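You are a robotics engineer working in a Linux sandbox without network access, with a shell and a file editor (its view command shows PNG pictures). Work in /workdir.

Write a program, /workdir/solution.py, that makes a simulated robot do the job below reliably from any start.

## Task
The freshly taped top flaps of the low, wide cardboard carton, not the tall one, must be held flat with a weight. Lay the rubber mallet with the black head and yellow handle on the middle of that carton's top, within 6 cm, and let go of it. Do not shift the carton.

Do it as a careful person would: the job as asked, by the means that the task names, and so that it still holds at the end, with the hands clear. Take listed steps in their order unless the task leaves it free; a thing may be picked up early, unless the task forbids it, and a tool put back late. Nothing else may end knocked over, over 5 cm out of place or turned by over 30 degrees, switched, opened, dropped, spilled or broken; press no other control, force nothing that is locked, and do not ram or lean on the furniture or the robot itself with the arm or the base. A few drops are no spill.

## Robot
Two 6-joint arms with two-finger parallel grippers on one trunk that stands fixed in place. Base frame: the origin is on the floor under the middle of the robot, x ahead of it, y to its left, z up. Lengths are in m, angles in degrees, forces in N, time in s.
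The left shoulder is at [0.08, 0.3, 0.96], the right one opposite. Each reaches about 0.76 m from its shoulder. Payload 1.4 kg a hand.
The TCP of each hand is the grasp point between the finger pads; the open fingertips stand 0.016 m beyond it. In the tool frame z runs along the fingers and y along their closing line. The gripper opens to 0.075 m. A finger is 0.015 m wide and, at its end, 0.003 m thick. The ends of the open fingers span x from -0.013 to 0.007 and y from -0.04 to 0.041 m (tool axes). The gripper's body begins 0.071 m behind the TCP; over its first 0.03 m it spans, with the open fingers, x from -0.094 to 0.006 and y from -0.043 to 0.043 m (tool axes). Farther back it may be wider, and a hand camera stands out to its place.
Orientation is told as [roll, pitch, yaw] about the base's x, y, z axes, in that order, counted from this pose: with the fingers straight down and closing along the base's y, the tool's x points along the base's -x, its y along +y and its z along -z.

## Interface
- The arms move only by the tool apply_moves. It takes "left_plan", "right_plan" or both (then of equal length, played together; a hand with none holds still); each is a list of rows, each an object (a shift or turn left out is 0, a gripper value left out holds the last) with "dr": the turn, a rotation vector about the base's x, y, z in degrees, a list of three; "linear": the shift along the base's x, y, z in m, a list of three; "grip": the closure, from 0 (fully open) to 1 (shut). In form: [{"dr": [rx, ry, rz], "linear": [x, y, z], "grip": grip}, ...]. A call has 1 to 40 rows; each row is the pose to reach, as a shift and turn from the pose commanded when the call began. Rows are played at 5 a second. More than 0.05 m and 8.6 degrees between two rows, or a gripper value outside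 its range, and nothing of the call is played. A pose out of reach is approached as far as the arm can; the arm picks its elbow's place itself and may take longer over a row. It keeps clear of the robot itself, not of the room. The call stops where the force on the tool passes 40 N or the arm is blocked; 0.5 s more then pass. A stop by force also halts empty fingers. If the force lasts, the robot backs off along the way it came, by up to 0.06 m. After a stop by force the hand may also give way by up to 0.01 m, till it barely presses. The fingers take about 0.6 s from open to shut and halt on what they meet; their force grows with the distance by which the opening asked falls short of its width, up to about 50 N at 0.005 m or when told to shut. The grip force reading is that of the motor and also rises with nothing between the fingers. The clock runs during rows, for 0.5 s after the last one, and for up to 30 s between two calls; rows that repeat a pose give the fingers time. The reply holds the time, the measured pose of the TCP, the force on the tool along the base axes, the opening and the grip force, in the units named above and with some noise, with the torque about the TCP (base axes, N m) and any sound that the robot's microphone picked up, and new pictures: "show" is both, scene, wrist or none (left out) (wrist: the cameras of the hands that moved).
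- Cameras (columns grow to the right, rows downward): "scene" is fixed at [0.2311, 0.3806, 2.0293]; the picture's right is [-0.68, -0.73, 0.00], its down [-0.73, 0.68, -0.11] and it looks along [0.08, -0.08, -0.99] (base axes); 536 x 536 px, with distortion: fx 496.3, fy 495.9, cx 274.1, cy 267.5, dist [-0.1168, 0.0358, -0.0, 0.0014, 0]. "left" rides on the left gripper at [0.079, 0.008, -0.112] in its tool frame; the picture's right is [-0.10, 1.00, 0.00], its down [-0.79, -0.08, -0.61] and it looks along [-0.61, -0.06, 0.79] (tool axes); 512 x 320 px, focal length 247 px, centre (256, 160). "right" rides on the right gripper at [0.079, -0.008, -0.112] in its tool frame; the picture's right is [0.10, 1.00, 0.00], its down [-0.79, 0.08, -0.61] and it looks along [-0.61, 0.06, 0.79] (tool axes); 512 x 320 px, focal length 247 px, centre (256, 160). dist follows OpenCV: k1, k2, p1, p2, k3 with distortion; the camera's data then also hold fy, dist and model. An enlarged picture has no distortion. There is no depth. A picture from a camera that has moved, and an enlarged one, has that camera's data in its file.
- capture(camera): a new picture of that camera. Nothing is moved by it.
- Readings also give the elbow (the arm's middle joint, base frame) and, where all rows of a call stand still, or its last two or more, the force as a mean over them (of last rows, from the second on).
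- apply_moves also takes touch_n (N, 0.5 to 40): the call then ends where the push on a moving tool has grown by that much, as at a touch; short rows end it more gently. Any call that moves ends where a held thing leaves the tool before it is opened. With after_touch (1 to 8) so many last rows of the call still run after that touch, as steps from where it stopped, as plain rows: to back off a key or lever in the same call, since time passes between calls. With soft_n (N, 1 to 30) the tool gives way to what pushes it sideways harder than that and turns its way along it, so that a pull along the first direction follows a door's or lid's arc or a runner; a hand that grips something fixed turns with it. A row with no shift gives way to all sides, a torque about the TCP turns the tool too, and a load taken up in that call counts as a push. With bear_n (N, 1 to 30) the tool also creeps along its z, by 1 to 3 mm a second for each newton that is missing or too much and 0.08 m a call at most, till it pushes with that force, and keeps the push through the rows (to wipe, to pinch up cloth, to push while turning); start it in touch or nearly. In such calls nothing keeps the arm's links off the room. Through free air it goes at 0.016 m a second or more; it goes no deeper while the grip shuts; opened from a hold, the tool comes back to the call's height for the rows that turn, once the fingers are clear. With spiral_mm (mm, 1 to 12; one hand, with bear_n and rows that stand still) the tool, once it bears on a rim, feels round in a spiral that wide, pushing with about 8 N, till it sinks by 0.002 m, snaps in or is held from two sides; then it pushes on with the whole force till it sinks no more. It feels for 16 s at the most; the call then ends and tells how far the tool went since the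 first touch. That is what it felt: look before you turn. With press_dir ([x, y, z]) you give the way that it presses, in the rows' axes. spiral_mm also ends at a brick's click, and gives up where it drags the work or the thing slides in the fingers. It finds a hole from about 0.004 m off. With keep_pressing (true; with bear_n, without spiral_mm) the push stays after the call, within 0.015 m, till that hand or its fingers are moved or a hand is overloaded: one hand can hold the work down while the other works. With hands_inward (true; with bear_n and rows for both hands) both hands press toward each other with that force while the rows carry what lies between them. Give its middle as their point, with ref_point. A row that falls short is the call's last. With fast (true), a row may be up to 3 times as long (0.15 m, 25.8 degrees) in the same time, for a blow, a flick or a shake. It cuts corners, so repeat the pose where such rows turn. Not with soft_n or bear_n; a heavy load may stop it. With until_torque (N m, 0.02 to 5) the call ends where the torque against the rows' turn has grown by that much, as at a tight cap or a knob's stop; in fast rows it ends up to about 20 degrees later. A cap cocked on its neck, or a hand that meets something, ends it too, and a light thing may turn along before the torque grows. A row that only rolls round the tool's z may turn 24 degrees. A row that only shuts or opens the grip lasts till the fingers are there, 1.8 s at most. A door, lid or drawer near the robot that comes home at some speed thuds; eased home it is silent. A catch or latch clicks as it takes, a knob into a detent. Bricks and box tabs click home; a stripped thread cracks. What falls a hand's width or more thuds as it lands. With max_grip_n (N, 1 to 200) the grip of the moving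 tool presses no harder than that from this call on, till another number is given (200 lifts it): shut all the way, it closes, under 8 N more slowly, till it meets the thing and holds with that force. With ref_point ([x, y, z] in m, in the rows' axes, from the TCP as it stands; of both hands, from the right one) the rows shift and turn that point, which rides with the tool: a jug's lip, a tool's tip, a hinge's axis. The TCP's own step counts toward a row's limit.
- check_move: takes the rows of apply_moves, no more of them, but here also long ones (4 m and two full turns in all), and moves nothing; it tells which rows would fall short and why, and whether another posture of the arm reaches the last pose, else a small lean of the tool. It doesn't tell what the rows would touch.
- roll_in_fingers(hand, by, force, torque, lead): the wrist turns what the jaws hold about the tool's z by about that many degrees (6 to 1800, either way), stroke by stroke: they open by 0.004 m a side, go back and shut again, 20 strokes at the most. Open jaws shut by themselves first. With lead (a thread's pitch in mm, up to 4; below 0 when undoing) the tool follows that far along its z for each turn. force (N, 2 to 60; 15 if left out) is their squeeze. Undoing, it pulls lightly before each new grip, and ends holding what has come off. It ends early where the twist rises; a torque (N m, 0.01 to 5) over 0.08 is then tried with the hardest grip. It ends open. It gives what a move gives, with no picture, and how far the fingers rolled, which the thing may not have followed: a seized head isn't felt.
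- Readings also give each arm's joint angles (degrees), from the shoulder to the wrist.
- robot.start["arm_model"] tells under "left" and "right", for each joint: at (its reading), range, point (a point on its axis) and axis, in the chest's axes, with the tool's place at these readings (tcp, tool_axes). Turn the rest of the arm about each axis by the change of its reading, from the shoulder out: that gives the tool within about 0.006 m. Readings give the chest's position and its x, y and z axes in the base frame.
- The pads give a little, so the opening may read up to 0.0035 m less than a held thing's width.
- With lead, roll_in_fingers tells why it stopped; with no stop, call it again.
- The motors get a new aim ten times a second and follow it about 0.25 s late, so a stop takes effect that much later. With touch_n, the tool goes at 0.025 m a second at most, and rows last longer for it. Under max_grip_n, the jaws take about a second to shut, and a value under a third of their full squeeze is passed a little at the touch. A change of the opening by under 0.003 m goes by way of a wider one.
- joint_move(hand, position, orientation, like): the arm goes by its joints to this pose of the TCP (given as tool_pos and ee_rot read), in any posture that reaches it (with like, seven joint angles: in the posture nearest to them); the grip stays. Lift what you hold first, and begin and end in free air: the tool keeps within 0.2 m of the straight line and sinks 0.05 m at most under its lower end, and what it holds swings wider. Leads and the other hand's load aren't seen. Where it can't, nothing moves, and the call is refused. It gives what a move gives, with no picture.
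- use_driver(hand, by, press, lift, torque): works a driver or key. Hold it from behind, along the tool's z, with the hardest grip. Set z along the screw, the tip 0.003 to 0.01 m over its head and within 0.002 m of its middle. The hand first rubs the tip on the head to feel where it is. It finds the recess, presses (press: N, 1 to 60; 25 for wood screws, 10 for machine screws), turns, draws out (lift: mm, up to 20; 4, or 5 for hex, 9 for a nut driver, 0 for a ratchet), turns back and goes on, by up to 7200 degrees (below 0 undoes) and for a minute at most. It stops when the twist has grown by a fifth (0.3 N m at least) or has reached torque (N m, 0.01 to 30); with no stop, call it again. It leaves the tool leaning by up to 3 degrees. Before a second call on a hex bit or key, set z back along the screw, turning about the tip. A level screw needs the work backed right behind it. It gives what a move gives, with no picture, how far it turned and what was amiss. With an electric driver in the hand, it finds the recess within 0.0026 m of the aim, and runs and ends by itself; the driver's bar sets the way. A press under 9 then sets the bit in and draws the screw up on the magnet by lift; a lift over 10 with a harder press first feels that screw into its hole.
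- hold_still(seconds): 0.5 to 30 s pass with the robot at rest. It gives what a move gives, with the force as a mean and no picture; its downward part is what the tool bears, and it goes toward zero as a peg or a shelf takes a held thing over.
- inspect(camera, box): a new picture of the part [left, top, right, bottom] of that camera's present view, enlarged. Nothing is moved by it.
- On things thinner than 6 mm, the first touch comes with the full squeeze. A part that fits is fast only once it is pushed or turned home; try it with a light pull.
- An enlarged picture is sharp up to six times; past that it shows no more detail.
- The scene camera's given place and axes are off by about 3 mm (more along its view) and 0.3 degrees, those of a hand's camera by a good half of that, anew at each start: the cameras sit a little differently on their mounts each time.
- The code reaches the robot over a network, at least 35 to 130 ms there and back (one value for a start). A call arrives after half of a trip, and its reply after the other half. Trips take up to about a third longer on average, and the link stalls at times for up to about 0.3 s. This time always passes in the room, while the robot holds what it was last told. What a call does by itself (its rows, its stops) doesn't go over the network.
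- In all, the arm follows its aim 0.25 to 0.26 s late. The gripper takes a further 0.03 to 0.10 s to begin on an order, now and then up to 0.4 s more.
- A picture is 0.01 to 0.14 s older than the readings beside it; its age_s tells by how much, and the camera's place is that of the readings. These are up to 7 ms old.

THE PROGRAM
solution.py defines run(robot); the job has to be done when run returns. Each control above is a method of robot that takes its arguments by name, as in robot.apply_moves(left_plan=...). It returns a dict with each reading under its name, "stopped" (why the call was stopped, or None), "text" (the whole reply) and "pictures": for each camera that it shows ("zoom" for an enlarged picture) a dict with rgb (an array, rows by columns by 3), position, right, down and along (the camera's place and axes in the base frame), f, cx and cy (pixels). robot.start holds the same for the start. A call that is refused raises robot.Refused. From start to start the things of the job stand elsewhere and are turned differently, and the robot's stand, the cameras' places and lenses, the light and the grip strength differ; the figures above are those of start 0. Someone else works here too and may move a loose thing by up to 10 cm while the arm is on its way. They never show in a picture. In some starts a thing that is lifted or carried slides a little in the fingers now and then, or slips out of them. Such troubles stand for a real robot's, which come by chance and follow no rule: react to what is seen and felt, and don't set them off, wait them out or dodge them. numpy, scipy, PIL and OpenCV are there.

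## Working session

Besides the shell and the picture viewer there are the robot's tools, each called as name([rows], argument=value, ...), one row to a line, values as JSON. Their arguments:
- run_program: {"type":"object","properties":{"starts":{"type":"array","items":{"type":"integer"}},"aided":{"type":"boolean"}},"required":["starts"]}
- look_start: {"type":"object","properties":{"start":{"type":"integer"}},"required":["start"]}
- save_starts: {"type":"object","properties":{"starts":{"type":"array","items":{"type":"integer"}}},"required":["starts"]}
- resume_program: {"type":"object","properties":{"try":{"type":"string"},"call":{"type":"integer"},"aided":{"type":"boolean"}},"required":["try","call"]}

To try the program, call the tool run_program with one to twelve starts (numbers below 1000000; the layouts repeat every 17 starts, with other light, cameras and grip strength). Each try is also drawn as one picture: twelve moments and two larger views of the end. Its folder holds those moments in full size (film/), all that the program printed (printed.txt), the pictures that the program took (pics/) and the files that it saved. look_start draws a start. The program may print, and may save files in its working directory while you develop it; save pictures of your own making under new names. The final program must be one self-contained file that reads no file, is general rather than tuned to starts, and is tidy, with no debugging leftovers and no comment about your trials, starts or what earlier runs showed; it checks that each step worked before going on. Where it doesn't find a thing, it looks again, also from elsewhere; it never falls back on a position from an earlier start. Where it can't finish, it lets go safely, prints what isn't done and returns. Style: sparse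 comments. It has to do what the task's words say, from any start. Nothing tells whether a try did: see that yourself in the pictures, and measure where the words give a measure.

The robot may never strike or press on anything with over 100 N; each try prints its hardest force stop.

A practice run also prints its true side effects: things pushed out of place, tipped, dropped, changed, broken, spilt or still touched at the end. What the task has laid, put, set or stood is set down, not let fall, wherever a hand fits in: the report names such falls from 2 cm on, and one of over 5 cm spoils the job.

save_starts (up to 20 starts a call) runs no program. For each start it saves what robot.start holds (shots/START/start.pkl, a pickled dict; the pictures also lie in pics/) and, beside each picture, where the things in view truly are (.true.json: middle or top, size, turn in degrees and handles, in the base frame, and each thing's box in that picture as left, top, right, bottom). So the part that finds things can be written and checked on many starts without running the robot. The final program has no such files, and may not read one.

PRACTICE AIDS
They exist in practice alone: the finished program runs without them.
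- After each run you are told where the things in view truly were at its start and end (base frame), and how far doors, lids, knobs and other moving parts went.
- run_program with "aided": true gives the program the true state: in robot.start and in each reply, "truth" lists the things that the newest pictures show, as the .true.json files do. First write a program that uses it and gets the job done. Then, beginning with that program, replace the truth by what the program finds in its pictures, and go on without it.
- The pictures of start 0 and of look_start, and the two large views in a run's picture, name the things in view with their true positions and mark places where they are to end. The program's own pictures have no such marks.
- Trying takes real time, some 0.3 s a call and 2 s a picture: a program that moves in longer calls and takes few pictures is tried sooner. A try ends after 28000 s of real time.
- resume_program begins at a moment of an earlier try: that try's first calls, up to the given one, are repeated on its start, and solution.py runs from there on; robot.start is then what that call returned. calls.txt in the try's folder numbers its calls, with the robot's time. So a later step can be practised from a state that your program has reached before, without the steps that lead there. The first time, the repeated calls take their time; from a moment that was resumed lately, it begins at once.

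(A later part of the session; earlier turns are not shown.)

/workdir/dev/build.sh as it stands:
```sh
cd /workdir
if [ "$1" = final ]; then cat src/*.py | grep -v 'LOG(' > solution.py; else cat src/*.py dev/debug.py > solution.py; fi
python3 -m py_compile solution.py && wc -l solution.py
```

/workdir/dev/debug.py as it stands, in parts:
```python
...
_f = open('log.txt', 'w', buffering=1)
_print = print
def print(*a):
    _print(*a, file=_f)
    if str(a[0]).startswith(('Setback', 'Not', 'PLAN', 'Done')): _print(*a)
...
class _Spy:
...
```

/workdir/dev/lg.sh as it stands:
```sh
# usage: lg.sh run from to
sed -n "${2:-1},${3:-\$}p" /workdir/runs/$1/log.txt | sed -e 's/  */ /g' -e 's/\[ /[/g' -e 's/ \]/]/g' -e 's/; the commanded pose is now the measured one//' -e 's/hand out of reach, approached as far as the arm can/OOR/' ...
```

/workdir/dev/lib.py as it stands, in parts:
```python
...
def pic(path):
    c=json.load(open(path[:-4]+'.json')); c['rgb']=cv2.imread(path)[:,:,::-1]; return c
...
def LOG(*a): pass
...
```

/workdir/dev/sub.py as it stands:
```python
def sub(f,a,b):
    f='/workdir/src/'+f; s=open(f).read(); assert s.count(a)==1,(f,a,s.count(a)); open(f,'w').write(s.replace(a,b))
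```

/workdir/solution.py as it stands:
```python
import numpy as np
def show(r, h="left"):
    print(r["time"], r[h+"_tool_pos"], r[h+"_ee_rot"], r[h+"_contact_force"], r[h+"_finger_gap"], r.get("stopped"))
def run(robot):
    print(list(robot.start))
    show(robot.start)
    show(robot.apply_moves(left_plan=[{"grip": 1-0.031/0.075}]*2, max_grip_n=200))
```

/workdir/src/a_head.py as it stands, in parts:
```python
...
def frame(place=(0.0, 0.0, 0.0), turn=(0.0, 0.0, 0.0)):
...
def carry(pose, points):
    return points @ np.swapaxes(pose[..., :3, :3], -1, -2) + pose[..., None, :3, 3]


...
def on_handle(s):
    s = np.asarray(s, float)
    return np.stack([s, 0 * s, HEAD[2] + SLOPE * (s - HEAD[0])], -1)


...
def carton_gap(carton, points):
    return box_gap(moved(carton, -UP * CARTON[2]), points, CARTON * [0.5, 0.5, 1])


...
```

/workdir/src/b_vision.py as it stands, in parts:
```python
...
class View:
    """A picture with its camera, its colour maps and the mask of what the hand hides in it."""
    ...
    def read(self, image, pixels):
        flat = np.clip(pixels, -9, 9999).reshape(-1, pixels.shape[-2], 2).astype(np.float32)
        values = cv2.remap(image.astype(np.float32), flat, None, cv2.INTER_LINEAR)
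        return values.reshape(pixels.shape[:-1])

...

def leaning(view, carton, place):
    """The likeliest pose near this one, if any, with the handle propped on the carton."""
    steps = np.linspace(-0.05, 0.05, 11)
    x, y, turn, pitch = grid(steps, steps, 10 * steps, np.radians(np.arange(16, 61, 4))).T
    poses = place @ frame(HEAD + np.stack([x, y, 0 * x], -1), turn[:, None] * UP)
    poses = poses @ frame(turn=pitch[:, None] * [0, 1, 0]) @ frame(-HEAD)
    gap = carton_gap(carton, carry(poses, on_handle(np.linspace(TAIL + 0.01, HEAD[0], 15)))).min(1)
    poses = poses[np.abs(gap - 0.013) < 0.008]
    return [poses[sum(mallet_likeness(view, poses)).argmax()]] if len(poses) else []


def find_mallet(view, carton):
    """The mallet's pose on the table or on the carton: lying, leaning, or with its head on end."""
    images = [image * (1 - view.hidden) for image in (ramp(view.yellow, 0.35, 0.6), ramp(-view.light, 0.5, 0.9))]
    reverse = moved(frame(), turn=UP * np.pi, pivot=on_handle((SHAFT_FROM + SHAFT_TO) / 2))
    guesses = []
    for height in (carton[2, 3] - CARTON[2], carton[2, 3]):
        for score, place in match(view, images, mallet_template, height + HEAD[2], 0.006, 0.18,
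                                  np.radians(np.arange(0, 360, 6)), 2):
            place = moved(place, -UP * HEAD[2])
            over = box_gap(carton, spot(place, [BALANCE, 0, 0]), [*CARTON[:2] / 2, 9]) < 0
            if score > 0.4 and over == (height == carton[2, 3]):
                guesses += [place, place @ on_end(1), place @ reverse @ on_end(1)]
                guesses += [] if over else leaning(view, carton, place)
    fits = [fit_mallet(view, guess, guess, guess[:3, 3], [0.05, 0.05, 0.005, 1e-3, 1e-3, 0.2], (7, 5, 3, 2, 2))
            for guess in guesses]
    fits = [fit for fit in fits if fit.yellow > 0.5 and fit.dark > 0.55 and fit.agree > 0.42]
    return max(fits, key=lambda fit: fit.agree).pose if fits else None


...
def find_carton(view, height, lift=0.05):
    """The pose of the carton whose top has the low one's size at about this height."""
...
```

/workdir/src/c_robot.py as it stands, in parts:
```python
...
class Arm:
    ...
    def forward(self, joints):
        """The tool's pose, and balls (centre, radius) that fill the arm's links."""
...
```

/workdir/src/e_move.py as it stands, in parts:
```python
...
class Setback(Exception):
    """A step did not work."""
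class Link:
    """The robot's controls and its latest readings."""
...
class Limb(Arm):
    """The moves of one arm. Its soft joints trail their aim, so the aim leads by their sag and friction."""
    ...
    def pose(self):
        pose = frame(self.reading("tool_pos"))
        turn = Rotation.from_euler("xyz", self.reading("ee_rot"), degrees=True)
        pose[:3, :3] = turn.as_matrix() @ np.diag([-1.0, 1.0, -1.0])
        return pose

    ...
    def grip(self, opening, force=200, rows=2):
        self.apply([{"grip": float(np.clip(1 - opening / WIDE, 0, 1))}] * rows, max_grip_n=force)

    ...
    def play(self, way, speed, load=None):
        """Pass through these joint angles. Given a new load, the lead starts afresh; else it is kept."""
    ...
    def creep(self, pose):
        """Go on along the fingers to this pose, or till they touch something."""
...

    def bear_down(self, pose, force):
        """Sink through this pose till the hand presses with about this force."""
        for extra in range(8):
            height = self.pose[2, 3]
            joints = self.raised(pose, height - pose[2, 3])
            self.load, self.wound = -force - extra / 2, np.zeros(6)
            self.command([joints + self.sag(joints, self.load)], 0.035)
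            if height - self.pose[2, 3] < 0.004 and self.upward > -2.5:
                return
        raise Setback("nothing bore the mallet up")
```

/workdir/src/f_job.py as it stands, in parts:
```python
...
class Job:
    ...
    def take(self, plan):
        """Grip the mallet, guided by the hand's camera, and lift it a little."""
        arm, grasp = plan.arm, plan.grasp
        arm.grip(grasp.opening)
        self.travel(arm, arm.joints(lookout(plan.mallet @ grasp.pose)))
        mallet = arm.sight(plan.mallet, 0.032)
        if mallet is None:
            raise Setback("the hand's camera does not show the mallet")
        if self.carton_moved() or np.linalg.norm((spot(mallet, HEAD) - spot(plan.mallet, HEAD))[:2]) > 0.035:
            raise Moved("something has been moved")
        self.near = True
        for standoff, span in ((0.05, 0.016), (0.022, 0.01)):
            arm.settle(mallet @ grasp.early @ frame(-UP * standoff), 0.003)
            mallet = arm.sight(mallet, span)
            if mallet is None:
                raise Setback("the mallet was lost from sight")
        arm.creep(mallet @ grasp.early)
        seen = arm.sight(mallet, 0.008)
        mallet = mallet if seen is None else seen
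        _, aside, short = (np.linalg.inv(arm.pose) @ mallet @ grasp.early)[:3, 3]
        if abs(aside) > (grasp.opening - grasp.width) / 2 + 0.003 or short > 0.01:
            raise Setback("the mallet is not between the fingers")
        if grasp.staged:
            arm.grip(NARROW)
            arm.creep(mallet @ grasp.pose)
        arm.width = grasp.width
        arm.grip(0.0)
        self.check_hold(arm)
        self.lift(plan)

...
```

```bash
cd /workdir && cat src/*.py dev/debug.py > solution.py && cat >> solution.py <<'E'
def run(robot):
    spy = _Spy(robot)
    link = Link.__new__(Link); link.robot, link.state = spy, dict(robot.start)
    arm = Limb(link, "left")
    arm.aim = arm.angles + np.radians([1.0, -2.4, 1.8, -2.1, 0.9, -0.4])
    spy.cmd["left"] = arm.forward(arm.aim)[0]
    arm.wound = np.zeros(6)
    arm.play([arm.angles], 0.05, 0.0)
    arm.grip(NARROW)
    arm.creep(arm.pose @ frame(UP * 0.012))
    arm.wound = np.zeros(6)
    arm.play([arm.angles], 0.05, 0.0)
    arm.grip(0.0)
    _f.close(); _print(open("log.txt").read())
E
```

```text
(no output)
```

resume_program(try="runs/033_start206", call=18, aided=true)

```text
start 206: the program ran to its end; ended at 66 s after 6 calls; force stops 0; side effects: mallet is still touched; picture: runs/036_start206/film.png
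truly, at the start (base frame, m): rubber mallet middle [0.477, 0.304, 0.819], turned -166.0 degrees; carton middle [0.472, 0.582, 0.859], turned -179.0 degrees
truly, at the end (base frame, m): rubber mallet middle [0.477, 0.304, 0.819], turned -166.0 degrees; carton middle [0.472, 0.582, 0.859], turned -179.0 degrees; tape measure middle [0.7, 0.339, 0.823], turned -90.0 degrees
  1 t58 l n3 [  9 -10  20] [-1 -2 -1] -> [395 281 813] [25  0 15] F [ 1 -1  1] gap 0.0499 G 0.0 lag [ 0  1 -2] q [ 0.1 -0.3  0.1 -0.4  0.1 -0. ] 
       T rub [0.477, 0.304, 0.819] yaw -166.0 tilt 0 z [0.79, 0.848]
       T car [0.472, 0.582, 0.859] yaw -179.0 tilt 0 z [0.79, 0.927]
  2 t60 l n2 [0 0 0] [0 0 0] -> [396 281 812] [25  0 15] F [1 0 0] gap 0.0309 G 0.1 lag [ 0  1 -2] q [ 0.1 -0.3 -0.  -0.1  0.1 -0. ] 
  3 t62 l n9 [ -4   6 -14] [0 1 0] -> [396 283 808] [24 -1 15] F [ 0 -3  5] gap 0.0307 G 0.0 lag [ -4   6 -11] q [ 0.5 -1.3  1.1 -1.3  0.6  0.3] 
  4 t64 l n5 [-2  4 -7] [1 0 0] -> [397 283 807] [24 -1 14] F [ 4 -5  8] gap 0.0307 G 0.1 lag [ -7  10 -17] q [ 0.9 -1.9  1.7 -2.2  1.1  0.2] 
  5 t65 l n3 [  7 -10  17] [-1 -1 -1] -> [396 282 809] [24 -1 14] F [-2  0  2] gap 0.0311 G 0.1 lag [ 1  1 -2] q [ 0.1 -0.3  0.  -0.4  0.2 -0.1] 
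  6 t66 l n2 [0 0 0] [0 0 0] -> [396 284 809] [25 -1 14] F [-3  0  1] gap 0.0229 G 50.0 lag [ 1  0 -2] q [ 0.1 -0.2  0.2 -0.7 -0.2  0.1]
```

```bash
cd /workdir && cat dev/lib.py | head -40; cat > dev/t23.py <<'E'
import sys,glob,json,re,numpy as np,cv2
exec(''.join(l for f in sorted(glob.glob('src/*.py')) for l in open(f) if 'LOG(' not in l))
np.set_printoptions(precision=3,suppress=True)
def load(p):
    d=json.load(open(p[:-4]+'.json')); d['rgb']=cv2.imread(p)[...,::-1]; return d
for run_ in sys.argv[1:]:
    white=View(load(f'runs/{run_}/pics/000_scene.png')).white
    for p in sorted(glob.glob(f'runs/{run_}/pics/*_scene.png')):
        v=View(load(p),white); c=find_carton(v,0.93)
        if c is None: continue
        m=find_mallet(v,c)
        if m is None: continue
        if m[2,0]<-0.2:
            print(p,m[:3,3],'pitch',np.degrees(np.arcsin(-m[2,0])).round(),'gap',carton_gap(c,carry(m,on_handle(np.linspace(TAIL+0.01,HEAD[0],15)))).min().round(3))
E
cat runs/033_start206/pics/000_scene.json | head -c 600; echo; python3 dev/t23.py 033_start206 032_start206 021_start1 021_start2 021_start5 021_start6 021_start9 022_start10
```

```text
import glob,pickle,json,time,sys
for f in sorted(glob.glob('/workdir/src/*.py')): exec(compile(open(f).read(),f,'exec'))
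np.set_printoptions(precision=3,suppress=True,linewidth=200)
def load(s):
    d=pickle.load(open(f'/workdir/shots/{s}/start.pkl','rb'))
    T={t['name']:t for t in json.load(open(f'/workdir/shots/{s}/pics/000_scene.true.json'))['things']}
    return d,T
def pic(path):
    c=json.load(open(path[:-4]+'.json')); c['rgb']=cv2.imread(path)[:,:,::-1]; return c
def tpose(t,z): return frame([*t['centre'][:2],z],UP*np.radians(t['yaw']))
def draw(view,im,parts,col,k=1):
    for p in parts:
        px=(view.project(p)+0.5)*k-0.5
        cv2.polylines(im,[cv2.convexHull((np.clip(px,-3000,3000)*16).astype(np.int32))],True,col,1,cv2.LINE_AA,4)
def tile(ims,n):
    ims=list(ims); 
    while len(ims)%n: ims.append(ims[0]*0)
    return np.vstack([np.hstack(ims[i:i+n]) for i in range(0,len(ims),n)])

def LOG(*a): pass
def gname(g):
    if g.width > 0.04: return "HEAD %d tilt %d at %s cam %s" % (round(np.degrees(g.lean)), round(np.degrees(np.arcsin(g.inward[0] / np.cos(g.lean)))), g.pose[:3, 3] - HEAD, "over" if g.pose[2, 0] > 0 else "under")
    ax = unit(np.array([1.0, 0.0, SLOPE]))
    return "lean %d tilt %d %s s %.3f" % (round(np.degrees(g.lean)), round(np.degrees(np.arcsin(g.pose[:3, 2] @ ax))), "cam-head" if g.pose[0, 0] > 0 else "cam-tail", g.pose[0, 3])
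{"position": [0.3023, 0.2045, 2.0147], "right": [0.0639, -0.998, 0.0], "down": [-0.9915, -0.0635, -0.1139], "along": [0.1137, 0.0073, -0.9935], "f": 427.9, "cx": 274.1, "cy": 267.5, "fy": 427.5, "dist": [-0.1168, 0.0358, -0.0, 0.0014, 0], "model": "radial", "age_s": 0.023}
runs/033_start206/pics/000_scene.png [0.476 0.299 0.832] pitch 24.0 gap 0.106
runs/033_start206/pics/085_scene.png [0.475 0.317 0.818] pitch 16.0 gap 0.098
runs/033_start206/pics/107_scene.png [0.475 0.317 0.818] pitch 16.0 gap 0.098
runs/032_start206/pics/000_scene.png [0.476 0.299 0.832] pitch 24.0 gap 0.106
runs/032_start206/pics/045_scene.png [0.406 0.341 0.819] pitch 16.0 gap 0.064
runs/032_start206/pics/072_scene.png [0.407 0.346 0.819] pitch 16.0 gap 0.058
runs/021_start1/pics/045_scene.png [0.543 0.127 0.863] pitch 36.0 gap 0.011
runs/021_start1/pics/051_scene.png [0.542 0.127 0.863] pitch 36.0 gap 0.011
runs/021_start2/pics/031_scene.png [0.351 0.372 0.877] pitch 36.0 gap 0.014
runs/021_start2/pics/044_scene.png [0.363 0.379 0.876] pitch 36.0 gap 0.01
runs/021_start5/pics/041_scene.png [ 0.527 -0.096  0.864] pitch 36.0 gap 0.011
runs/021_start5/pics/047_scene.png [ 0.526 -0.096  0.868] pitch 36.0 gap 0.008
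runs/021_start5/pics/069_scene.png [ 0.544 -0.119  0.863] pitch 36.0 gap 0.015
runs/021_start5/pics/074_scene.png [ 0.548 -0.118  0.853] pitch 32.0 gap 0.003
runs/021_start6/pics/031_scene.png [ 0.624 -0.31   0.856] pitch 28.0 gap 0.01
runs/021_start6/pics/044_scene.png [ 0.641 -0.273  0.872] pitch 36.0 gap 0.016
runs/021_start6/pics/050_scene.png [ 0.641 -0.273  0.873] pitch 36.0 gap 0.016
runs/021_start9/pics/043_scene.png [ 0.47  -0.039  0.862] pitch 32.0 gap 0.005
runs/021_start9/pics/049_scene.png [ 0.47  -0.039  0.862] pitch 32.0 gap 0.005
runs/022_start10/pics/008_scene.png [0.537 0.25  0.861] pitch 28.0 gap 0.07
```

```bash
cd /workdir && cat > dev/t23.py <<'E'
exec(open('dev/lib.py').read())
_fit=fit_mallet; seen=[]
def fit_mallet(*a):
    f=_fit(*a); seen.append(f); return f
def one(p,white):
    v=View(pic(p),white); c=find_carton(v,0.93)
    if c is None: return
    seen.clear(); m=find_mallet(v,c)
    ok=[f for f in seen if f.yellow > 0.5 and f.dark > 0.55 and f.agree > 0.42]
    ln=[f for f in ok if f.pose[2,0]<-0.2]; fl=[f for f in ok if f.pose[2,0]>=-0.2]
    if ln:
        b=max(ln,key=lambda f:f.agree)
        gap=carton_gap(c,carry(b.pose,on_handle(np.linspace(TAIL+0.01,HEAD[0],15)))).min()
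        other=max([f.agree for f in fl],default=0)
        if b.agree>other-0.05: print(p[5:],'pitch %.0f gap %.3f lean %.2f flat %.2f'%(np.degrees(np.arcsin(-b.pose[2,0])),gap,b.agree,other),'-> LEAN' if m is not None and m[2,0]<-0.2 else '',flush=True)
def go(d):
    white=View(pic(f'{d}/pics/000_scene.png')).white
    for p in sorted(glob.glob(f'{d}/pics/*_scene.png')): one(p,white)
import multiprocessing as mp
cv2.setNumThreads(0)
with mp.get_context('fork').Pool(4) as P: P.map(go,sorted(sum([glob.glob(f'runs/{a}*') for a in sys.argv[1:]],[])),1)
E
nproc; time python3 dev/t23.py 021 022 026 031 032 033 | sort
```

```text
2
Still running in the background as job /tmp/bash_jobs.1000/068b81acef2b (pid 20671).
```

```bash
top -bn1 | head -15; ls /workdir/runs/{021,022,026,031,032,033}*/pics/*_scene.png | wc -l
```

```text
top - 02:32:23 up  7:56,  0 users,  load average: 4.25, 3.69, 2.41
Tasks: 81 total, 5 running, 76 sleep, 0 d-sleep, 0 stopped, 0 zombie
%Cpu(s): 96.1 us,  0.0 sy,  0.0 ni,  0.0 id,  0.0 wa,  0.0 hi,  0.0 si,  3.9 st 
MiB Mem :   3987.3 total,   3214.0 free,    578.6 used,    420.8 buff/cache     
MiB Swap:      0.0 total,      0.0 free,      0.0 used.   3408.6 avail Mem 

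  PID USER      PR  NI    VIRT    RES    SHR S  %CPU  %MEM     TIME+ COMMAND
20680 agent     20   0  499764 104348  22972 R  51.3   2.6   4:28.25 python3.13
20679 agent     20   0  500152 104740  22972 R  46.7   2.6   4:31.18 python3.13
20681 agent     20   0  485548  90128  22972 R  46.7   2.2   4:28.18 python3.13
20682 agent     20   0  499868 104452  22972 R  46.7   2.6   4:27.56 python3.13
    1 root      10 -10   68808  14284   9992 S   0.0   0.3   2:28.17 process_a+
    2 root      20   0       0      0      0 S   0.0   0.0   0:00.00 kthreadd
    3 root      20   0       0      0      0 S   0.0   0.0   0:00.00 pool_work+
    4 root       0 -20       0      0      0 I   0.0   0.0   0:00.00 kworker/R+
347
```

```bash
cat /tmp/bash_jobs.1000/068b81acef2b/stdout /tmp/bash_jobs.1000/068b81acef2b/stderr
```

```text
2
021_start1/pics/045_scene.png pitch 36 gap 0.011 lean 0.90 flat 0.68 -> LEAN
021_start1/pics/051_scene.png pitch 36 gap 0.011 lean 0.82 flat 0.62 -> LEAN
021_start2/pics/031_scene.png pitch 36 gap 0.014 lean 0.52 flat 0.00 -> LEAN
021_start2/pics/044_scene.png pitch 36 gap 0.010 lean 0.93 flat 0.62 -> LEAN
021_start5/pics/041_scene.png pitch 36 gap 0.011 lean 0.96 flat 0.81 -> LEAN
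021_start5/pics/047_scene.png pitch 36 gap 0.008 lean 0.94 flat 0.83 -> LEAN
021_start5/pics/069_scene.png pitch 36 gap 0.015 lean 0.96 flat 0.77 -> LEAN
021_start5/pics/074_scene.png pitch 32 gap 0.003 lean 0.94 flat 0.74 -> LEAN
021_start6/pics/031_scene.png pitch 28 gap 0.010 lean 0.47 flat 0.43 -> LEAN
021_start6/pics/044_scene.png pitch 36 gap 0.016 lean 0.79 flat 0.00 -> LEAN
021_start6/pics/050_scene.png pitch 36 gap 0.016 lean 0.80 flat 0.00 -> LEAN
021_start9/pics/043_scene.png pitch 32 gap 0.005 lean 0.86 flat 0.44 -> LEAN
021_start9/pics/049_scene.png pitch 32 gap 0.005 lean 0.86 flat 0.44 -> LEAN
022_start0/pics/017_scene.png pitch 20 gap 0.106 lean 0.80 flat 0.62 -> LEAN
022_start10/pics/004_scene.png pitch 28 gap 0.070 lean 0.98 flat 0.98 
022_start10/pics/008_scene.png pitch 28 gap 0.070 lean 0.99 flat 0.98 -> LEAN
026_start101/pics/000_scene.png pitch 16 gap 0.139 lean 1.00 flat 0.96 -> LEAN
026_start101/pics/004_scene.png pitch 16 gap 0.139 lean 0.99 flat 0.95 -> LEAN
026_start102/pics/004_scene.png pitch 24 gap 0.087 lean 0.92 flat 0.96 
031_start5/pics/013_scene.png pitch 16 gap 0.067 lean 0.93 flat 0.95 
032_start206/pics/000_scene.png pitch 24 gap 0.106 lean 1.00 flat 0.92 -> LEAN
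032_start206/pics/045_scene.png pitch 16 gap 0.064 lean 0.99 flat 0.96 -> LEAN
032_start206/pics/072_scene.png pitch 16 gap 0.058 lean 1.00 flat 0.95 -> LEAN
033_start206/pics/000_scene.png pitch 24 gap 0.106 lean 1.00 flat 0.92 -> LEAN
033_start206/pics/085_scene.png pitch 16 gap 0.098 lean 0.99 flat 0.95 -> LEAN
033_start206/pics/107_scene.png pitch 16 gap 0.098 lean 0.99 flat 0.94 -> LEAN

real	13m27.106s
user	24m3.569s
sys	0m25.211s
```

```bash
cd /workdir && python3 - <<'E'
exec(open('dev/sub.py').read())
sub('b_vision.py','''def leaning(view, carton, place):''','''def prop_gap(carton, poses):
    """How far the handle is from resting on the carton."""
    handle = carry(poses, on_handle(np.linspace(TAIL + 0.01, HEAD[0], 15)))
    return np.abs(carton_gap(carton, handle).min(-1) - 0.013)


def leaning(view, carton, place):''')
sub('b_vision.py','''    gap = carton_gap(carton, carry(poses, on_handle(np.linspace(TAIL + 0.01, HEAD[0], 15)))).min(1)
    poses = poses[np.abs(gap - 0.013) < 0.008]
''','''    poses = poses[prop_gap(carton, poses) < 0.008]
''')
sub('b_vision.py','''    fits = [fit for fit in fits if fit.yellow > 0.5 and fit.dark > 0.55 and fit.agree > 0.42]
''','''    fits = [fit for fit in fits if fit.yellow > 0.5 and fit.dark > 0.55 and fit.agree > 0.42
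            and (fit.pose[2, 0] > -0.2 or prop_gap(carton, fit.pose) < 0.018)]
''')
sub('e_move.py','''    def bear_down(self, pose, force):''','''    def relax(self):
        """Stop pressing: closing fingers would wedge on the surface under them."""
        if self.upward > 3.5:
            self.wound = np.zeros(6)
            self.play([self.angles], 0.05, 0.0)

    def bear_down(self, pose, force):''')
sub('f_job.py','''short > 0.01:
            raise Setback("the mallet is not between the fingers")
''','''short > 0.015:
            raise Setback("the mallet is not between the fingers")
        arm.relax()
''')
E
sh dev/build.sh
```

```text
1339 solution.py
```

run_program(starts=[206,211,16,33,49,11,14,12,41,3], aided=true)

```text
start 206: the program ran to its end; ended at 93 s after 36 calls; force stops 0; side effects: none; picture: runs/037_start206/film.png
truly, at the start (base frame, m): rubber mallet middle [0.477, 0.304, 0.819], turned -166.0 degrees; carton middle [0.472, 0.582, 0.859], turned -179.0 degrees
truly, at the end (base frame, m): rubber mallet middle [0.497, 0.555, 0.956], turned 163.0 degrees; carton middle [0.472, 0.582, 0.859], turned -179.0 degrees
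PLAN left lean -24 tilt 0 cam-head s 0.087 cost 1.7 roll 0 [0.499 0.572 0.919] 164
Done: the mallet lies 3.8 cm from the middle of the low carton's top.

start 211: the program ran to its end; ended at 92 s after 34 calls; force stops 0; side effects: none; picture: runs/037_start211/film.png
truly, at the start (base frame, m): rubber mallet middle [0.523, -0.141, 0.819], turned -45.0 degrees; carton middle [0.631, 0.062, 0.859], turned -43.0 degrees; tape measure middle [0.742, -0.318, 0.823], turned -135.0 degrees
truly, at the end (base frame, m): rubber mallet middle [0.617, 0.054, 0.956], turned -40.0 degrees; carton middle [0.631, 0.062, 0.859], turned -43.0 degrees
PLAN right lean 34 tilt 28 cam-head s 0.081 cost 7.9 roll 10 [0.61  0.069 0.924] -40
Done: the mallet lies 1.6 cm from the middle of the low carton's top.

start 16: the program ran to its end; ended at 88 s after 36 calls; force stops 0; side effects: none; picture: runs/037_start16/film.png
truly, at the start (base frame, m): rubber mallet middle [0.487, -0.132, 0.819], turned 140.0 degrees; carton middle [0.783, 0.019, 0.859], turned 127.0 degrees; tape measure middle [0.742, -0.317, 0.823], turned -135.0 degrees
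truly, at the end (base frame, m): rubber mallet middle [0.761, -0.002, 0.956], turned 142.0 degrees; carton middle [0.783, 0.019, 0.859], turned 127.0 degrees
PLAN right lean -54 tilt -18 cam-head s 0.075 cost 13.8 roll 9 [ 0.763 -0.004  0.921] 136
Done: the mallet lies 3.0 cm from the middle of the low carton's top.

start 33: the program ran to its end; ended at 91 s after 37 calls; force stops 0; side effects: none; picture: runs/037_start33/film.png
truly, at the start (base frame, m): rubber mallet middle [0.487, -0.132, 0.819], turned 140.0 degrees; carton middle [0.783, 0.019, 0.859], turned 127.0 degrees; tape measure middle [0.742, -0.317, 0.823], turned -135.0 degrees
truly, at the end (base frame, m): rubber mallet middle [0.756, 0.006, 0.956], turned 144.0 degrees; carton middle [0.783, 0.019, 0.859], turned 127.0 degrees
PLAN right lean -54 tilt -18 cam-head s 0.075 cost 12.4 roll 9 [0.757 0.008 0.927] 140
Done: the mallet lies 2.9 cm from the middle of the low carton's top.

start 49: the program ran to its end; ended at 253 s after 84 calls; force stops 0; side effects: none; picture: runs/037_start49/film.png
truly, at the start (base frame, m): rubber mallet middle [0.489, -0.066, 0.819], turned -7.0 degrees; carton middle [0.804, 0.081, 0.859], turned -40.0 degrees; tape measure middle [0.79, -0.27, 0.823], turned -135.0 degrees
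truly, at the end (base frame, m): rubber mallet middle [0.74, 0.077, 0.956], turned 74.0 degrees; carton middle [0.804, 0.081, 0.859], turned -40.0 degrees
PLAN right lean -12 tilt 28 cam-tail s 0.073 cost 18.8 roll 0 [ 0.582 -0.166  0.787] 108
PLAN left lean -54 tilt -28 cam-head s 0.065 cost 14.4 roll 9 [0.79  0.071 0.928] 100
Not done: the mallet is not known to lie on the middle of the low carton, since no way was found to bring it there.

start 11: the program ran to its end; ended at 151 s after 64 calls; force stops 0; side effects: none; picture: runs/037_start11/film.png
truly, at the start (base frame, m): rubber mallet middle [0.525, -0.093, 0.819], turned 128.0 degrees; carton middle [0.803, 0.081, 0.859], turned -59.0 degrees; tape measure middle [0.813, -0.318, 0.823], turned -135.0 degrees
truly, at the end (base frame, m): rubber mallet middle [0.771, 0.066, 0.956], turned 87.0 degrees; carton middle [0.803, 0.081, 0.859], turned -59.0 degrees
PLAN left lean -54 tilt -18 cam-head s 0.075 cost 12.0 roll 9 [0.787 0.072 0.924] 96
Setback: the mallet was sliding out of the fingers
PLAN left lean -44 tilt -18 cam-head s 0.075 cost 12.6 roll 20 [0.785 0.071 0.928] 93
Done: the mallet lies 3.6 cm from the middle of the low carton's top.

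start 14: the program ran to its end; ended at 94 s after 32 calls; force stops 0; side effects: none; picture: runs/037_start14/film.png
truly, at the start (base frame, m): rubber mallet middle [0.379, 0.0, 0.819], turned 97.0 degrees; carton middle [0.684, -0.165, 0.859], turned 72.0 degrees; tape measure middle [0.416, -0.35, 0.823], turned 180.0 degrees
truly, at the end (base frame, m): rubber mallet middle [0.693, -0.208, 0.956], turned 109.0 degrees; carton middle [0.684, -0.165, 0.859], turned 72.0 degrees; tape measure middle [0.416, -0.35, 0.823], turned 180.0 degrees
PLAN right lean -24 tilt 28 cam-tail s 0.069 cost 8.1 roll 20 [ 0.699 -0.196  0.934] 109
Done: the mallet lies 4.3 cm from the middle of the low carton's top.

start 12: the program ran to its end; ended at 103 s after 42 calls; force stops 0; side effects: none; picture: runs/037_start12/film.png
truly, at the start (base frame, m): rubber mallet middle [0.476, -0.144, 0.819], turned -45.0 degrees; carton middle [0.618, 0.107, 0.859], turned -38.0 degrees; tape measure middle [0.688, -0.264, 0.823], turned -135.0 degrees
truly, at the end (base frame, m): rubber mallet middle [0.586, 0.097, 0.956], turned -37.0 degrees; carton middle [0.618, 0.107, 0.859], turned -38.0 degrees; tape measure middle [0.688, -0.264, 0.823], turned -135.0 degrees
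PLAN right lean 34 tilt 18 cam-head s 0.083 cost 8.2 roll 10 [0.604 0.094 0.926] -40
Done: the mallet lies 3.5 cm from the middle of the low carton's top.

start 41: the program ran to its end; ended at 92 s after 37 calls; force stops 0; side effects: none; picture: runs/037_start41/film.png
truly, at the start (base frame, m): rubber mallet middle [0.523, -0.141, 0.819], turned -45.0 degrees; carton middle [0.631, 0.062, 0.859], turned -43.0 degrees; tape measure middle [0.742, -0.318, 0.823], turned -135.0 degrees
truly, at the end (base frame, m): rubber mallet middle [0.614, 0.059, 0.956], turned -38.0 degrees; carton middle [0.631, 0.062, 0.859], turned -43.0 degrees
PLAN right lean 34 tilt 28 cam-head s 0.081 cost 8.0 roll 10 [0.61  0.069 0.925] -40
Done: the mallet lies 1.8 cm from the middle of the low carton's top.

start 3: the program ran to its end; ended at 96 s after 37 calls; force stops 0; side effects: none; picture: runs/037_start3/film.png
truly, at the start (base frame, m): rubber mallet middle [0.559, -0.123, 0.819], turned 124.0 degrees; carton middle [0.803, 0.066, 0.859], turned -128.0 degrees; tape measure middle [0.741, -0.246, 0.823], turned -135.0 degrees
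truly, at the end (base frame, m): rubber mallet middle [0.768, 0.064, 0.956], turned 84.0 degrees; carton middle [0.803, 0.066, 0.859], turned -128.0 degrees
PLAN left lean -54 tilt -18 cam-head s 0.075 cost 13.5 roll 10 [0.772 0.065 0.926] 80
Done: the mallet lies 3.5 cm from the middle of the low carton's top.
```

```bash
cd /workdir && python3 dev/rep.py 037; grep -n "PLAN\|ROOM" runs/037_start49/log.txt; n=$(grep -n "PLAN" runs/037_start49/log.txt | tail -1 | cut -d: -f1); sh dev/lg.sh 037_start49 $n '$' 220
```

```text
037_start11 car [0. 0. 1.] Fmax 15.0 sight min [0.56 0.97 0.92] held (0.0174, 0.022) rel ['z0.828 t23', 'z0.956 t0'] stops 0 OOR 0 snd 0
037_start12 car [0. 0. 1.] Fmax 15.0 sight min [0.76 0.8  0.88] held (0.021, 0.0216) rel ['z0.956 t0'] stops 1 OOR 0 snd 0
037_start14 car [0. 0. 1.] Fmax 17.0 sight min [0.58 0.71 0.92] held (0.0221, 0.0232) rel ['z0.956 t0'] stops 1 OOR 0 snd 0
037_start16 car [0. 0. 1.] Fmax 17.0 sight min [0.51 0.85 0.78] held (0.0198, 0.0203) rel ['z0.956 t0'] stops 0 OOR 0 snd 0
037_start206 car [0. 0. 1.] Fmax 13.0 sight min [0.68 0.7  0.96] held (0.0216, 0.0227) rel ['z0.958 t6'] stops 0 OOR 0 snd 0
037_start211 car [0. 0. 1.] Fmax 19.0 sight min [0.76 0.87 0.82] held (0.0215, 0.0225) rel ['z0.956 t0'] stops 0 OOR 1 snd 0
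037_start3 car [0. 0. 1.] Fmax 22.0 sight min [0.57 0.96 0.91] held (0.0197, 0.0203) rel ['z0.956 t1'] stops 1 OOR 0 snd 0
037_start33 car [0. 0. 1.] Fmax 16.0 sight min [0.51 0.91 0.79] held (0.0187, 0.0207) rel ['z0.957 t4'] stops 0 OOR 0 snd 0
037_start41 car [0. 0. 1.] Fmax 14.0 sight min [0.75 0.72 0.87] held (0.0209, 0.0223) rel ['z0.956 t0'] stops 0 OOR 0 snd 0
037_start49 car [0. 0. 0.] Fmax 15.0 sight min [0.59 0.98 0.92] held (0.0202, 0.0238) rel ['z0.820 t2', 'z0.995 t53'] stops 0 OOR 0 snd 0
6:ROOM carton [0.811 0.08  0.924] 140 mallet [ 0.495 -0.068  0.785] -7 flat
7:PLAN right lean -12 tilt 28 cam-tail s 0.073 cost 18.8 roll 0 [ 0.582 -0.166  0.787] 108
54:ROOM carton [0.811 0.08  0.924] 140 mallet [ 0.603 -0.168  0.786] 110 flat
55:PLAN left lean -54 tilt -28 cam-head s 0.065 cost 14.4 roll 9 [0.79  0.071 0.928] 100
102:ROOM carton [0.811 0.08  0.924] 140 mallet [0.747 0.075 0.925] 74 flat
106:ROOM carton [0.811 0.08  0.924] 140 mallet [0.747 0.075 0.925] 74 flat
114:ROOM carton [0.811 0.08  0.924] 140 mallet [0.747 0.075 0.924] 74 flat
122:ROOM carton [0.811 0.08  0.924] 140 mallet [0.747 0.075 0.925] 74 flat
PLAN left lean -54 tilt -28 cam-head s 0.065 cost 14.4 roll 9 [0.79 0.071 0.928] 100
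 37 t98 l n2 [0 0 0] [0 0 0] -> [333 348 1030] [0 -40 10] F [1 0 1] gap 0.0398 lag [0 0 1] q [-0. 0.3 0.2 -0.3 0. -0.3] 
 38 t106 l n28 [176 -440 -160] [60 -13 -69] -> [511 -94 879] [56 -12 -92] F [1 -2 1] gap 0.0398 lag [-2 1 -8] q [-0.2 -0.8 0.3 -0.1 0.4 0.3] 
 39 capture left
 SIGHT ag 0.86 y 0.99 d 0.93 shift [1. 5. 0.] turn [0.6 1.2 -0.6]
 40 capture scene
 41 t109 l n6 [24 -12 -30] [-4 -1 -1] -> [531 -103 846] [56 -15 -94] F [-4 4 0] gap 0.0398 lag [2 -1 -5] q [0.1 -1. -0.8 -0.3 -0.2 0.] 
 42 t110 l n2 [-4 5 -5] [1 1 1] -> [528 -102 842] [56 -14 -93] F [-7 9 2] gap 0.0398 lag [0 3 -6] q [0.1 -0.7 -0.2 0.3 0.4 -0.3] 
 43 capture left
 SIGHT ag 0.74 y 0.99 d 0.92 shift [1. -1. 0.] turn [-0.1 -0.1 0.2]
 44 t112 l n4 [25 -2 -16] [0 0 -1] -> [553 -104 828] [56 -14 -93] F [-6 7 2] gap 0.0398 lag [1 2 -8] q [0.2 -0.8 -0.1 -0.2 -0.2 0.4] 
 45 capture left
 SIGHT ag 0.70 y 0.98 d 0.93 shift [1. -2. 1.] turn [-0. -0. 0.2]
 46 t114 l n6 [9 -1 -5] [0 0 0] -> [560 -104 822] [56 -14 -93] F [-6 6 1] gap 0.0398 lag [2 2 -6] q [0.2 -1.1 -0.9 0.4 -0.1 0.4] 
 47 t116 l n6 [9 -2 -4] [0 0 0] -> [570 -107 819] [56 -14 -93] F [-5 6 1] gap 0.0398 lag [1 3 -7] q [0.3 -0.9 -0.7 0.6 -0.3 0.3] 
 48 t117 l n3 [3 0 -3] [0 0 0] -> [574 -107 817] [56 -14 -93] F [-7 7 2] gap 0.0398 lag [0 3 -8] q [0.3 -1.1 -1.1 1.3 -0.3 0.] 
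 49 capture left
 SIGHT ag 0.59 y 0.98 d 0.93 shift [-1. -0. 0.] turn [-0.2 0.1 0.1]
 50 t118 l n2 [0 0 0] [0 0 0] -> [574 -108 817] [56 -14 -93] F [-6 4 2] gap 0.0309 lag [0 4 -8] q [0.3 -0.4 0.6 -0.2 -0.4 0.2] 
 51 t120 l n5 [5 0 -2] [-1 -1 0] -> [578 -107 814] [56 -14 -92] F [-5 5 2] gap 0.0309 lag [2 2 -7] q [0.3 -0.5 0.5 -0.9 -0.6 0.3] 
 52 t121 l n2 [0 0 0] [0 0 0] -> [579 -108 813] [57 -14 -93] F [-5 5 2] gap 0.0205 lag [1 3 -7] q [0.3 -0.6 0.1 -0.2 -0.2 -0.1] 
 T rub [0.596, -0.166, 0.819] yaw 111.0 tilt 0 z [0.79, 0.848]
 53 t124 l n14 [12 -10 103] [-4 -6 0] -> [578 -108 850] [56 -14 -93] F [0 1 -7] gap 0.0205 lag [14 -7 59] q [0.1 3.4 -1.4 -3.2 1.6 1.3] 
 T rub [0.595, -0.166, 0.852] yaw 110.0 tilt 1 z [0.821, 0.883]
 54 t129 l n7 [23 -21 40] [3 -1 -21] -> [599 -129 882] [53 -14 -114] F [-7 6 -6] gap 0.0202 lag [16 -7 66] q [0.1 3.1 -2.1 -3.7 1.3 1.7] 
 T rub [0.594, -0.192, 0.883] yaw 89.0 tilt 4 z [0.845, 0.921]
 55 t132 l n13 [58 52 145] [-2 -16 -7] -> [666 -85 1010] [66 -11 -123] F [11 -7 -4] gap 0.0204 lag [6 1 84] q [0.2 3.5 -1.8 -6. 0.8 2.4] 
 T rub [0.64, -0.133, 1.019] yaw 46.0 tilt 58 z [0.92, 1.118]
 56 t136 l n17 [112 223 -7] [1 -7 21] -> [779 137 1021] [72 -7 -104] F [5 -2 -2] gap 0.0202 lag [5 3 66] q [0.1 1.9 -1.4 -7.1 1. 2.3] 
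 T rub [0.769, 0.085, 1.031] yaw 64.0 tilt 51 z [0.944, 1.117]
 57 capture scene
 58 t141 l n18 [-6 -9 -95] [3 14 -2] -> [776 132 994] [69 -5 -105] F [-4 1 1] gap 0.0202 lag [2 -2 -2] q [0.1 -0.8 -0.8 -0.5 -0.8 -0.1] 
 T rub [0.766, 0.082, 1.005] yaw 65.0 tilt 55 z [0.92, 1.089]
 59 t144 l n8 [-12 5 -39] [0 8 1] -> [776 134 992] [68 -6 -105] F [-7 2 0] gap 0.0202 lag [-9 2 -39] q [0.1 -1.1 1.2 4. -0.5 -2.3] 
 T rub [0.766, 0.082, 1.005] yaw 65.0 tilt 55 z [0.92, 1.09]
 60 t145 l n5 [0 0 0] [0 0 0] -> [773 131 987] [67 -6 -106] F [2 0 2] gap 0.0213 lag [-7 5 -34] q [0.2 -1.3 0.5 3.5 0.2 -2.2] 
 T rub [0.764, 0.078, 0.996] yaw 65.0 tilt 53 z [0.921, 1.071]
 61 t146 l n1 [2 0 4] [0 -1 0] -> [773 130 987] [67 -6 -106] F [-5 2 2] gap 0.0214 lag [-5 5 -30] q [0.2 -1.2 0.7 2.3 0.2 -1.9] 
 T rub [0.763, 0.077, 0.995] yaw 65.0 tilt 53 z [0.922, 1.069]
 62 t147 l n2 [0 0 0] [0 0 0] -> [765 132 960] [62 -8 -105] F [-2 0 1] gap 0.0499 lag [3 3 -4] q [0.2 -0.9 -0.5 -1. 0.5 -0.6] 
 T rub [0.741, 0.077, 0.959] yaw 74.0 tilt 1 z [0.927, 0.991]
 63 t149 l n6 [-26 -8 20] [0 0 0] -> [743 128 967] [62 -7 -105] F [10 -2 0] gap 0.0497 lag [-1 -1 10] q [-0.2 1. 0.6 -0.7 0.3 -0.5] 
 T rub [0.74, 0.077, 0.956] yaw 74.0 tilt 0 z [0.926, 0.985]
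 64 t150 l n4 [-22 -5 17] [0 0 0] -> [722 122 984] [62 -7 -105] F [14 -4 0] gap 0.0497 lag [-2 0 9] q [-0.1 1.2 0.9 -0.8 0.2 -0.7] 
 65 t152 l n5 [-9 -1 34] [0 0 0] -> [713 121 1012] [62 -8 -105] F [0 0 -2] gap 0.0497 lag [-1 -1 15] q [-0.1 1. -0.8 0.8 0.2 -0.5] 
 66 t159 l n23 [-383 228 5] [-66 25 76] -> [332 349 1034] [0 -41 10] F [3 -1 1] gap 0.0497 lag [-4 0 -2] q [0.2 0.3 0.3 0.7 -0. -0.3] 
 67 capture scene
ROOM carton [0.811 0.08 0.924] 140 mallet [0.747 0.075 0.925] 74 flat
 68 t179 l n6 [-2 -122 -8] [0 2 -26] -> [327 226 1025] [0 -39 -15] F [1 2 1] gap 0.0497 lag [0 0 -2] q [0.2 -0.2 0.2 -0. -0.3 -0.] 
 69 t182 r n5 [-46 -109 -5] [1 1 -25] -> [290 -460 1034] [0 -40 -35] F [2 2 2] gap 0.0609 lag [-1 0 -3] q [-0.1 0.2 0.7 -0.3 -0.1 0.2] 
 70 capture scene
ROOM carton [0.811 0.08 0.924] 140 mallet [0.747 0.075 0.925] 74 flat
 71 t202 l n5 [-19 -57 88] [3 7 -12] -> [308 169 1111] [0 -31 -28] F [-4 2 -6] gap 0.0497 lag [-1 0 1] q [-0.3 -0.4 -0.7 0.7 0.3 -0.3] 
 72 capture left
 73 t207 l n14 [-21 290 -79] [0 -11 63] -> [286 458 1034] [0 -40 35] F [3 1 3] gap 0.0497 lag [0 1 -1] q [0.3 0.2 0.6 -0.7 -0.2 0.] 
 74 t212 r n12 [33 257 75] [2 11 56] -> [322 -203 1105] [0 -29 20] F [-1 -2 -2] gap 0.0609 lag [0 0 1] q [0. -0.3 -0.5 0.5 0.1 -0.2] 
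 75 capture right
 76 t216 r n4 [7 -29 -73] [3 -12 -7] -> [328 -230 1033] [0 -41 15] F [2 3 4] gap 0.0609 lag [1 -1 0] q [-0.2 0.1 0.1 -0.2 -0.1 0.1] 
 77 capture scene
ROOM carton [0.811 0.08 0.924] 140 mallet [0.747 0.075 0.924] 74 flat
 78 t237 l n15 [-4 -282 -12] [-2 31 -63] -> [281 180 1019] [-1 -11 -29] F [-2 3 -3] gap 0.0497 lag [1 -2 1] q [-0.5 -0.5 -0.8 0.3 0.2 -0.5] 
 79 capture left
 80 t243 l n20 [-106 376 13] [12 -32 93] -> [176 553 1034] [0 -41 66] F [2 0 1] gap 0.0497 lag [0 0 -1] q [0. 0.4 0.5 -0.6 0.1 -0.2] 
 81 t247 r n7 [-31 21 -10] [-8 29 7] -> [298 -212 1022] [1 -11 20] F [-2 0 -2] gap 0.0609 lag [0 1 0] q [0.3 -0.3 -0.4 0.3 0. 0.] 
 82 capture right
 83 t253 r n19 [-123 -342 9] [-14 -30 -85] -> [175 -553 1032] [-1 -41 -66] F [1 -1 2] gap 0.0609 lag [0 0 0] q [-0.2 0.3 0.3 -0.3 0.2 -0.] 
 84 capture scene
ROOM carton [0.811 0.08 0.924] 140 mallet [0.747 0.075 0.925] 74 flat
Not done: the mallet is not known to lie on the middle of the low carton, since no way was found to bring it there.
```

```bash
cd /workdir && sh dev/lg.sh 037_start11 6 50 220
```

```text
ROOM carton [0.809 0.08 0.92] 121 mallet [0.527 -0.093 0.781] 128 flat
PLAN left lean -54 tilt -18 cam-head s 0.075 cost 12.0 roll 9 [0.787 0.072 0.924] 96
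 4 t29 l n2 [0 0 0] [0 0 0] -> [329 228 1033] [0 -40 -15] F [1 1 1] gap 0.0401 lag [-1 1 -1] q [0.3 0.6 0.8 -0.5 -0.2 0.1] 
 5 t35 l n18 [92 -281 -159] [59 -8 -25] -> [421 -52 874] [54 -6 -66] F [-4 13 0] gap 0.0401 lag [-1 1 -2] q [-0.1 -0.3 0.1 -0. 0.3 0.2] 
 6 capture left
 SIGHT ag 0.71 y 0.99 d 0.94 shift [-2. 2. 16.] turn [-1.7 -1. -1.5]
 7 capture scene
 8 t38 l n4 [18 4 -25] [1 -2 -1] -> [437 -50 851] [56 -6 -68] F [-2 1 1] gap 0.0401 lag [1 2 -4] q [0.1 -0.6 0.3 -0.7 0.6 0.6] 
 9 t39 l n2 [0 -6 6] [0 0 -1] -> [439 -56 857] [56 -6 -68] F [2 -2 1] gap 0.0401 lag [-1 1 -4] q [-0.1 -0.4 0.4 -0.4 0.4 0.2] 
 10 t40 l n2 [-1 6 -6] [-1 0 1] -> [437 -51 849] [56 -5 -68] F [1 -3 0] gap 0.0401 lag [0 2 -1] q [0.1 0.3 0.7 -0.4 -0.1 -0.3] 
 11 capture left
 SIGHT ag 0.66 y 0.99 d 0.94 shift [-0. -1. 1.] turn [0.6 0.4 -0.4]
 12 t42 l n4 [22 6 -15] [-1 1 -1] -> [461 -45 839] [55 -6 -69] F [0 -1 1] gap 0.0401 lag [-1 2 -6] q [0.1 -0.6 0.1 0.3 -0.3 -0.1] 
 13 capture left
 SIGHT ag 0.61 y 0.99 d 0.94 shift [0. -0. -1.] turn [-0.2 0.1 0.1]
 14 t44 l n6 [10 1 -1] [0 -1 1] -> [467 -45 835] [56 -7 -68] F [-4 8 1] gap 0.0401 lag [3 2 -2] q [0.3 -0.6 -0.3 -0.3 0.3 0.3] 
 15 t46 l n7 [4 6 -11] [1 1 0] -> [474 -39 829] [56 -6 -68] F [-1 0 2] gap 0.0401 lag [0 2 -7] q [0.2 -0.9 -0.5 0.3 -0.3 0.] 
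 16 t47 l n5 [6 -3 -1] [-1 0 0] -> [478 -41 826] [56 -6 -68] F [-3 5 1] gap 0.0401 lag [2 1 -5] q [0.3 -0.7 -0.4 -0.2 -0.5 0.3] 
 17 capture left
 SIGHT ag 0.57 y 0.97 d 0.92 shift [-0. -0. -0.] turn [-0.3 -0.2 0.1]
 18 t49 l n2 [0 0 0] [0 0 0] -> [478 -41 826] [56 -7 -68] F [-2 3 1] gap 0.0309 lag [2 2 -5] q [0.3 -0.7 -0.3 -0.2 -0.4 0.3] 
 19 t51 l n8 [1 10 -9] [2 0 0] -> [481 -36 821] [56 -6 -68] F [0 -4 2] gap 0.031 lag [1 7 -9] q [0.5 -0.6 0.7 -0.5 -0.1 0.1] 
 20 t52 l n2 [0 0 0] [0 0 0] -> [481 -36 821] [56 -6 -68] F [-2 1 2] gap 0.0207 lag [1 6 -9] q [0.5 -0.6 0.8 -0.5 -0.3 0.1] 
 T rub [0.526, -0.093, 0.819] yaw 128.0 tilt 0 z [0.79, 0.848]
 21 t55 l n11 [9 -9 84] [-2 -5 0] -> [482 -37 857] [56 -6 -69] F [1 -4 -8] gap 0.0174 lag [9 -2 39] q [0.1 2.8 -1.5 -0.1 2.9 1.] 
 T rub [0.53, -0.09, 0.849] yaw 126.0 tilt 30 z [0.795, 0.903]
 22 t58 l n12 [-5 5 -64] [2 1 1] -> [481 -40 842] [59 -6 -69] F [-6 6 4] gap 0.0174 lag [4 6 -10] q [0.7 -1.4 -0.2 -0.8 0.6 -0.5] 
 T rub [0.531, -0.093, 0.838] yaw 128.0 tilt 26 z [0.786, 0.89]
 23 t60 l n5 [-7 -4 -9] [-2 5 -2] -> [482 -41 840] [58 -6 -70] F [-1 2 3] gap 0.0174 lag [-3 3 -16] q [0.6 -0.8 -0. 1.5 -2.9 -2.6] 
 T rub [0.532, -0.094, 0.834] yaw 128.0 tilt 25 z [0.786, 0.882]
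 24 t62 l n5 [0 0 0] [0 0 0] -> [481 -43 836] [57 -6 -70] F [1 -3 2] gap 0.018 lag [-2 5 -13] q [0.5 -0.9 -0.2 1.6 -1.7 -2.4] 
 T rub [0.531, -0.096, 0.828] yaw 127.0 tilt 23 z [0.776, 0.88]
 25 t62 l n1 [1 0 -1] [0 0 0] -> [481 -43 836] [57 -6 -70] F [0 1 2] gap 0.018 lag [-1 5 -14] q [0.5 -1.1 -0.2 1.3 -1.3 -2.2] 
 T rub [0.531, -0.096, 0.828] yaw 127.0 tilt 23 z [0.775, 0.88]
 26 t64 l n2 [0 0 0] [0 0 0] -> [480 -45 836] [56 -6 -71] F [1 -2 0] gap 0.0501 lag [-1 7 -13] q [0.6 -1.1 -0.1 1.1 -0.6 -2.7] 
 T rub [0.522, -0.103, 0.819] yaw 129.0 tilt 0 z [0.79, 0.848]
 27 t67 l n8 [-16 -22 35] [0 -2 -2] -> [463 -55 845] [56 -5 -70] F [1 0 -3] gap 0.0501 lag [1 -4 13] q [-0.3 0.9 -0.8 0.4 0.6 -0.2] 
 T rub [0.516, -0.106, 0.819] yaw 128.0 tilt 0 z [0.79, 0.848]
 28 t68 l n4 [-16 -14 17] [0 0 0] -> [449 -72 867] [56 -6 -71] F [2 -2 -1] gap 0.0501 lag [-1 -2 7] q [-0.3 0.5 -0.4 0.5 0.7 -0.3] 
 29 t70 l n4 [-8 -3 28] [0 0 0] -> [441 -74 892] [56 -6 -71] F [5 -10 -2] gap 0.0501 lag [-1 -3 11] q [-0.4 0.8 -0.8 0.7 0.7 -0.4] 
Setback: the mallet was sliding out of the fingers
 30 t76 l n19 [-116 305 128] [-60 14 28] -> [325 227 1031] [0 -40 -15] F [2 -3 4] gap 0.0501 lag [-1 1 0] q [0.4 -0.1 -0.2 0.6 -0.4 -0.3] 
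 31 capture scene
ROOM carton [0.809 0.08 0.92] 121 mallet [0.518 -0.107 0.781] 128 flat
PLAN left lean -44 tilt -18 cam-head s 0.075 cost 12.6 roll 20 [0.785 0.071 0.928] 93
```

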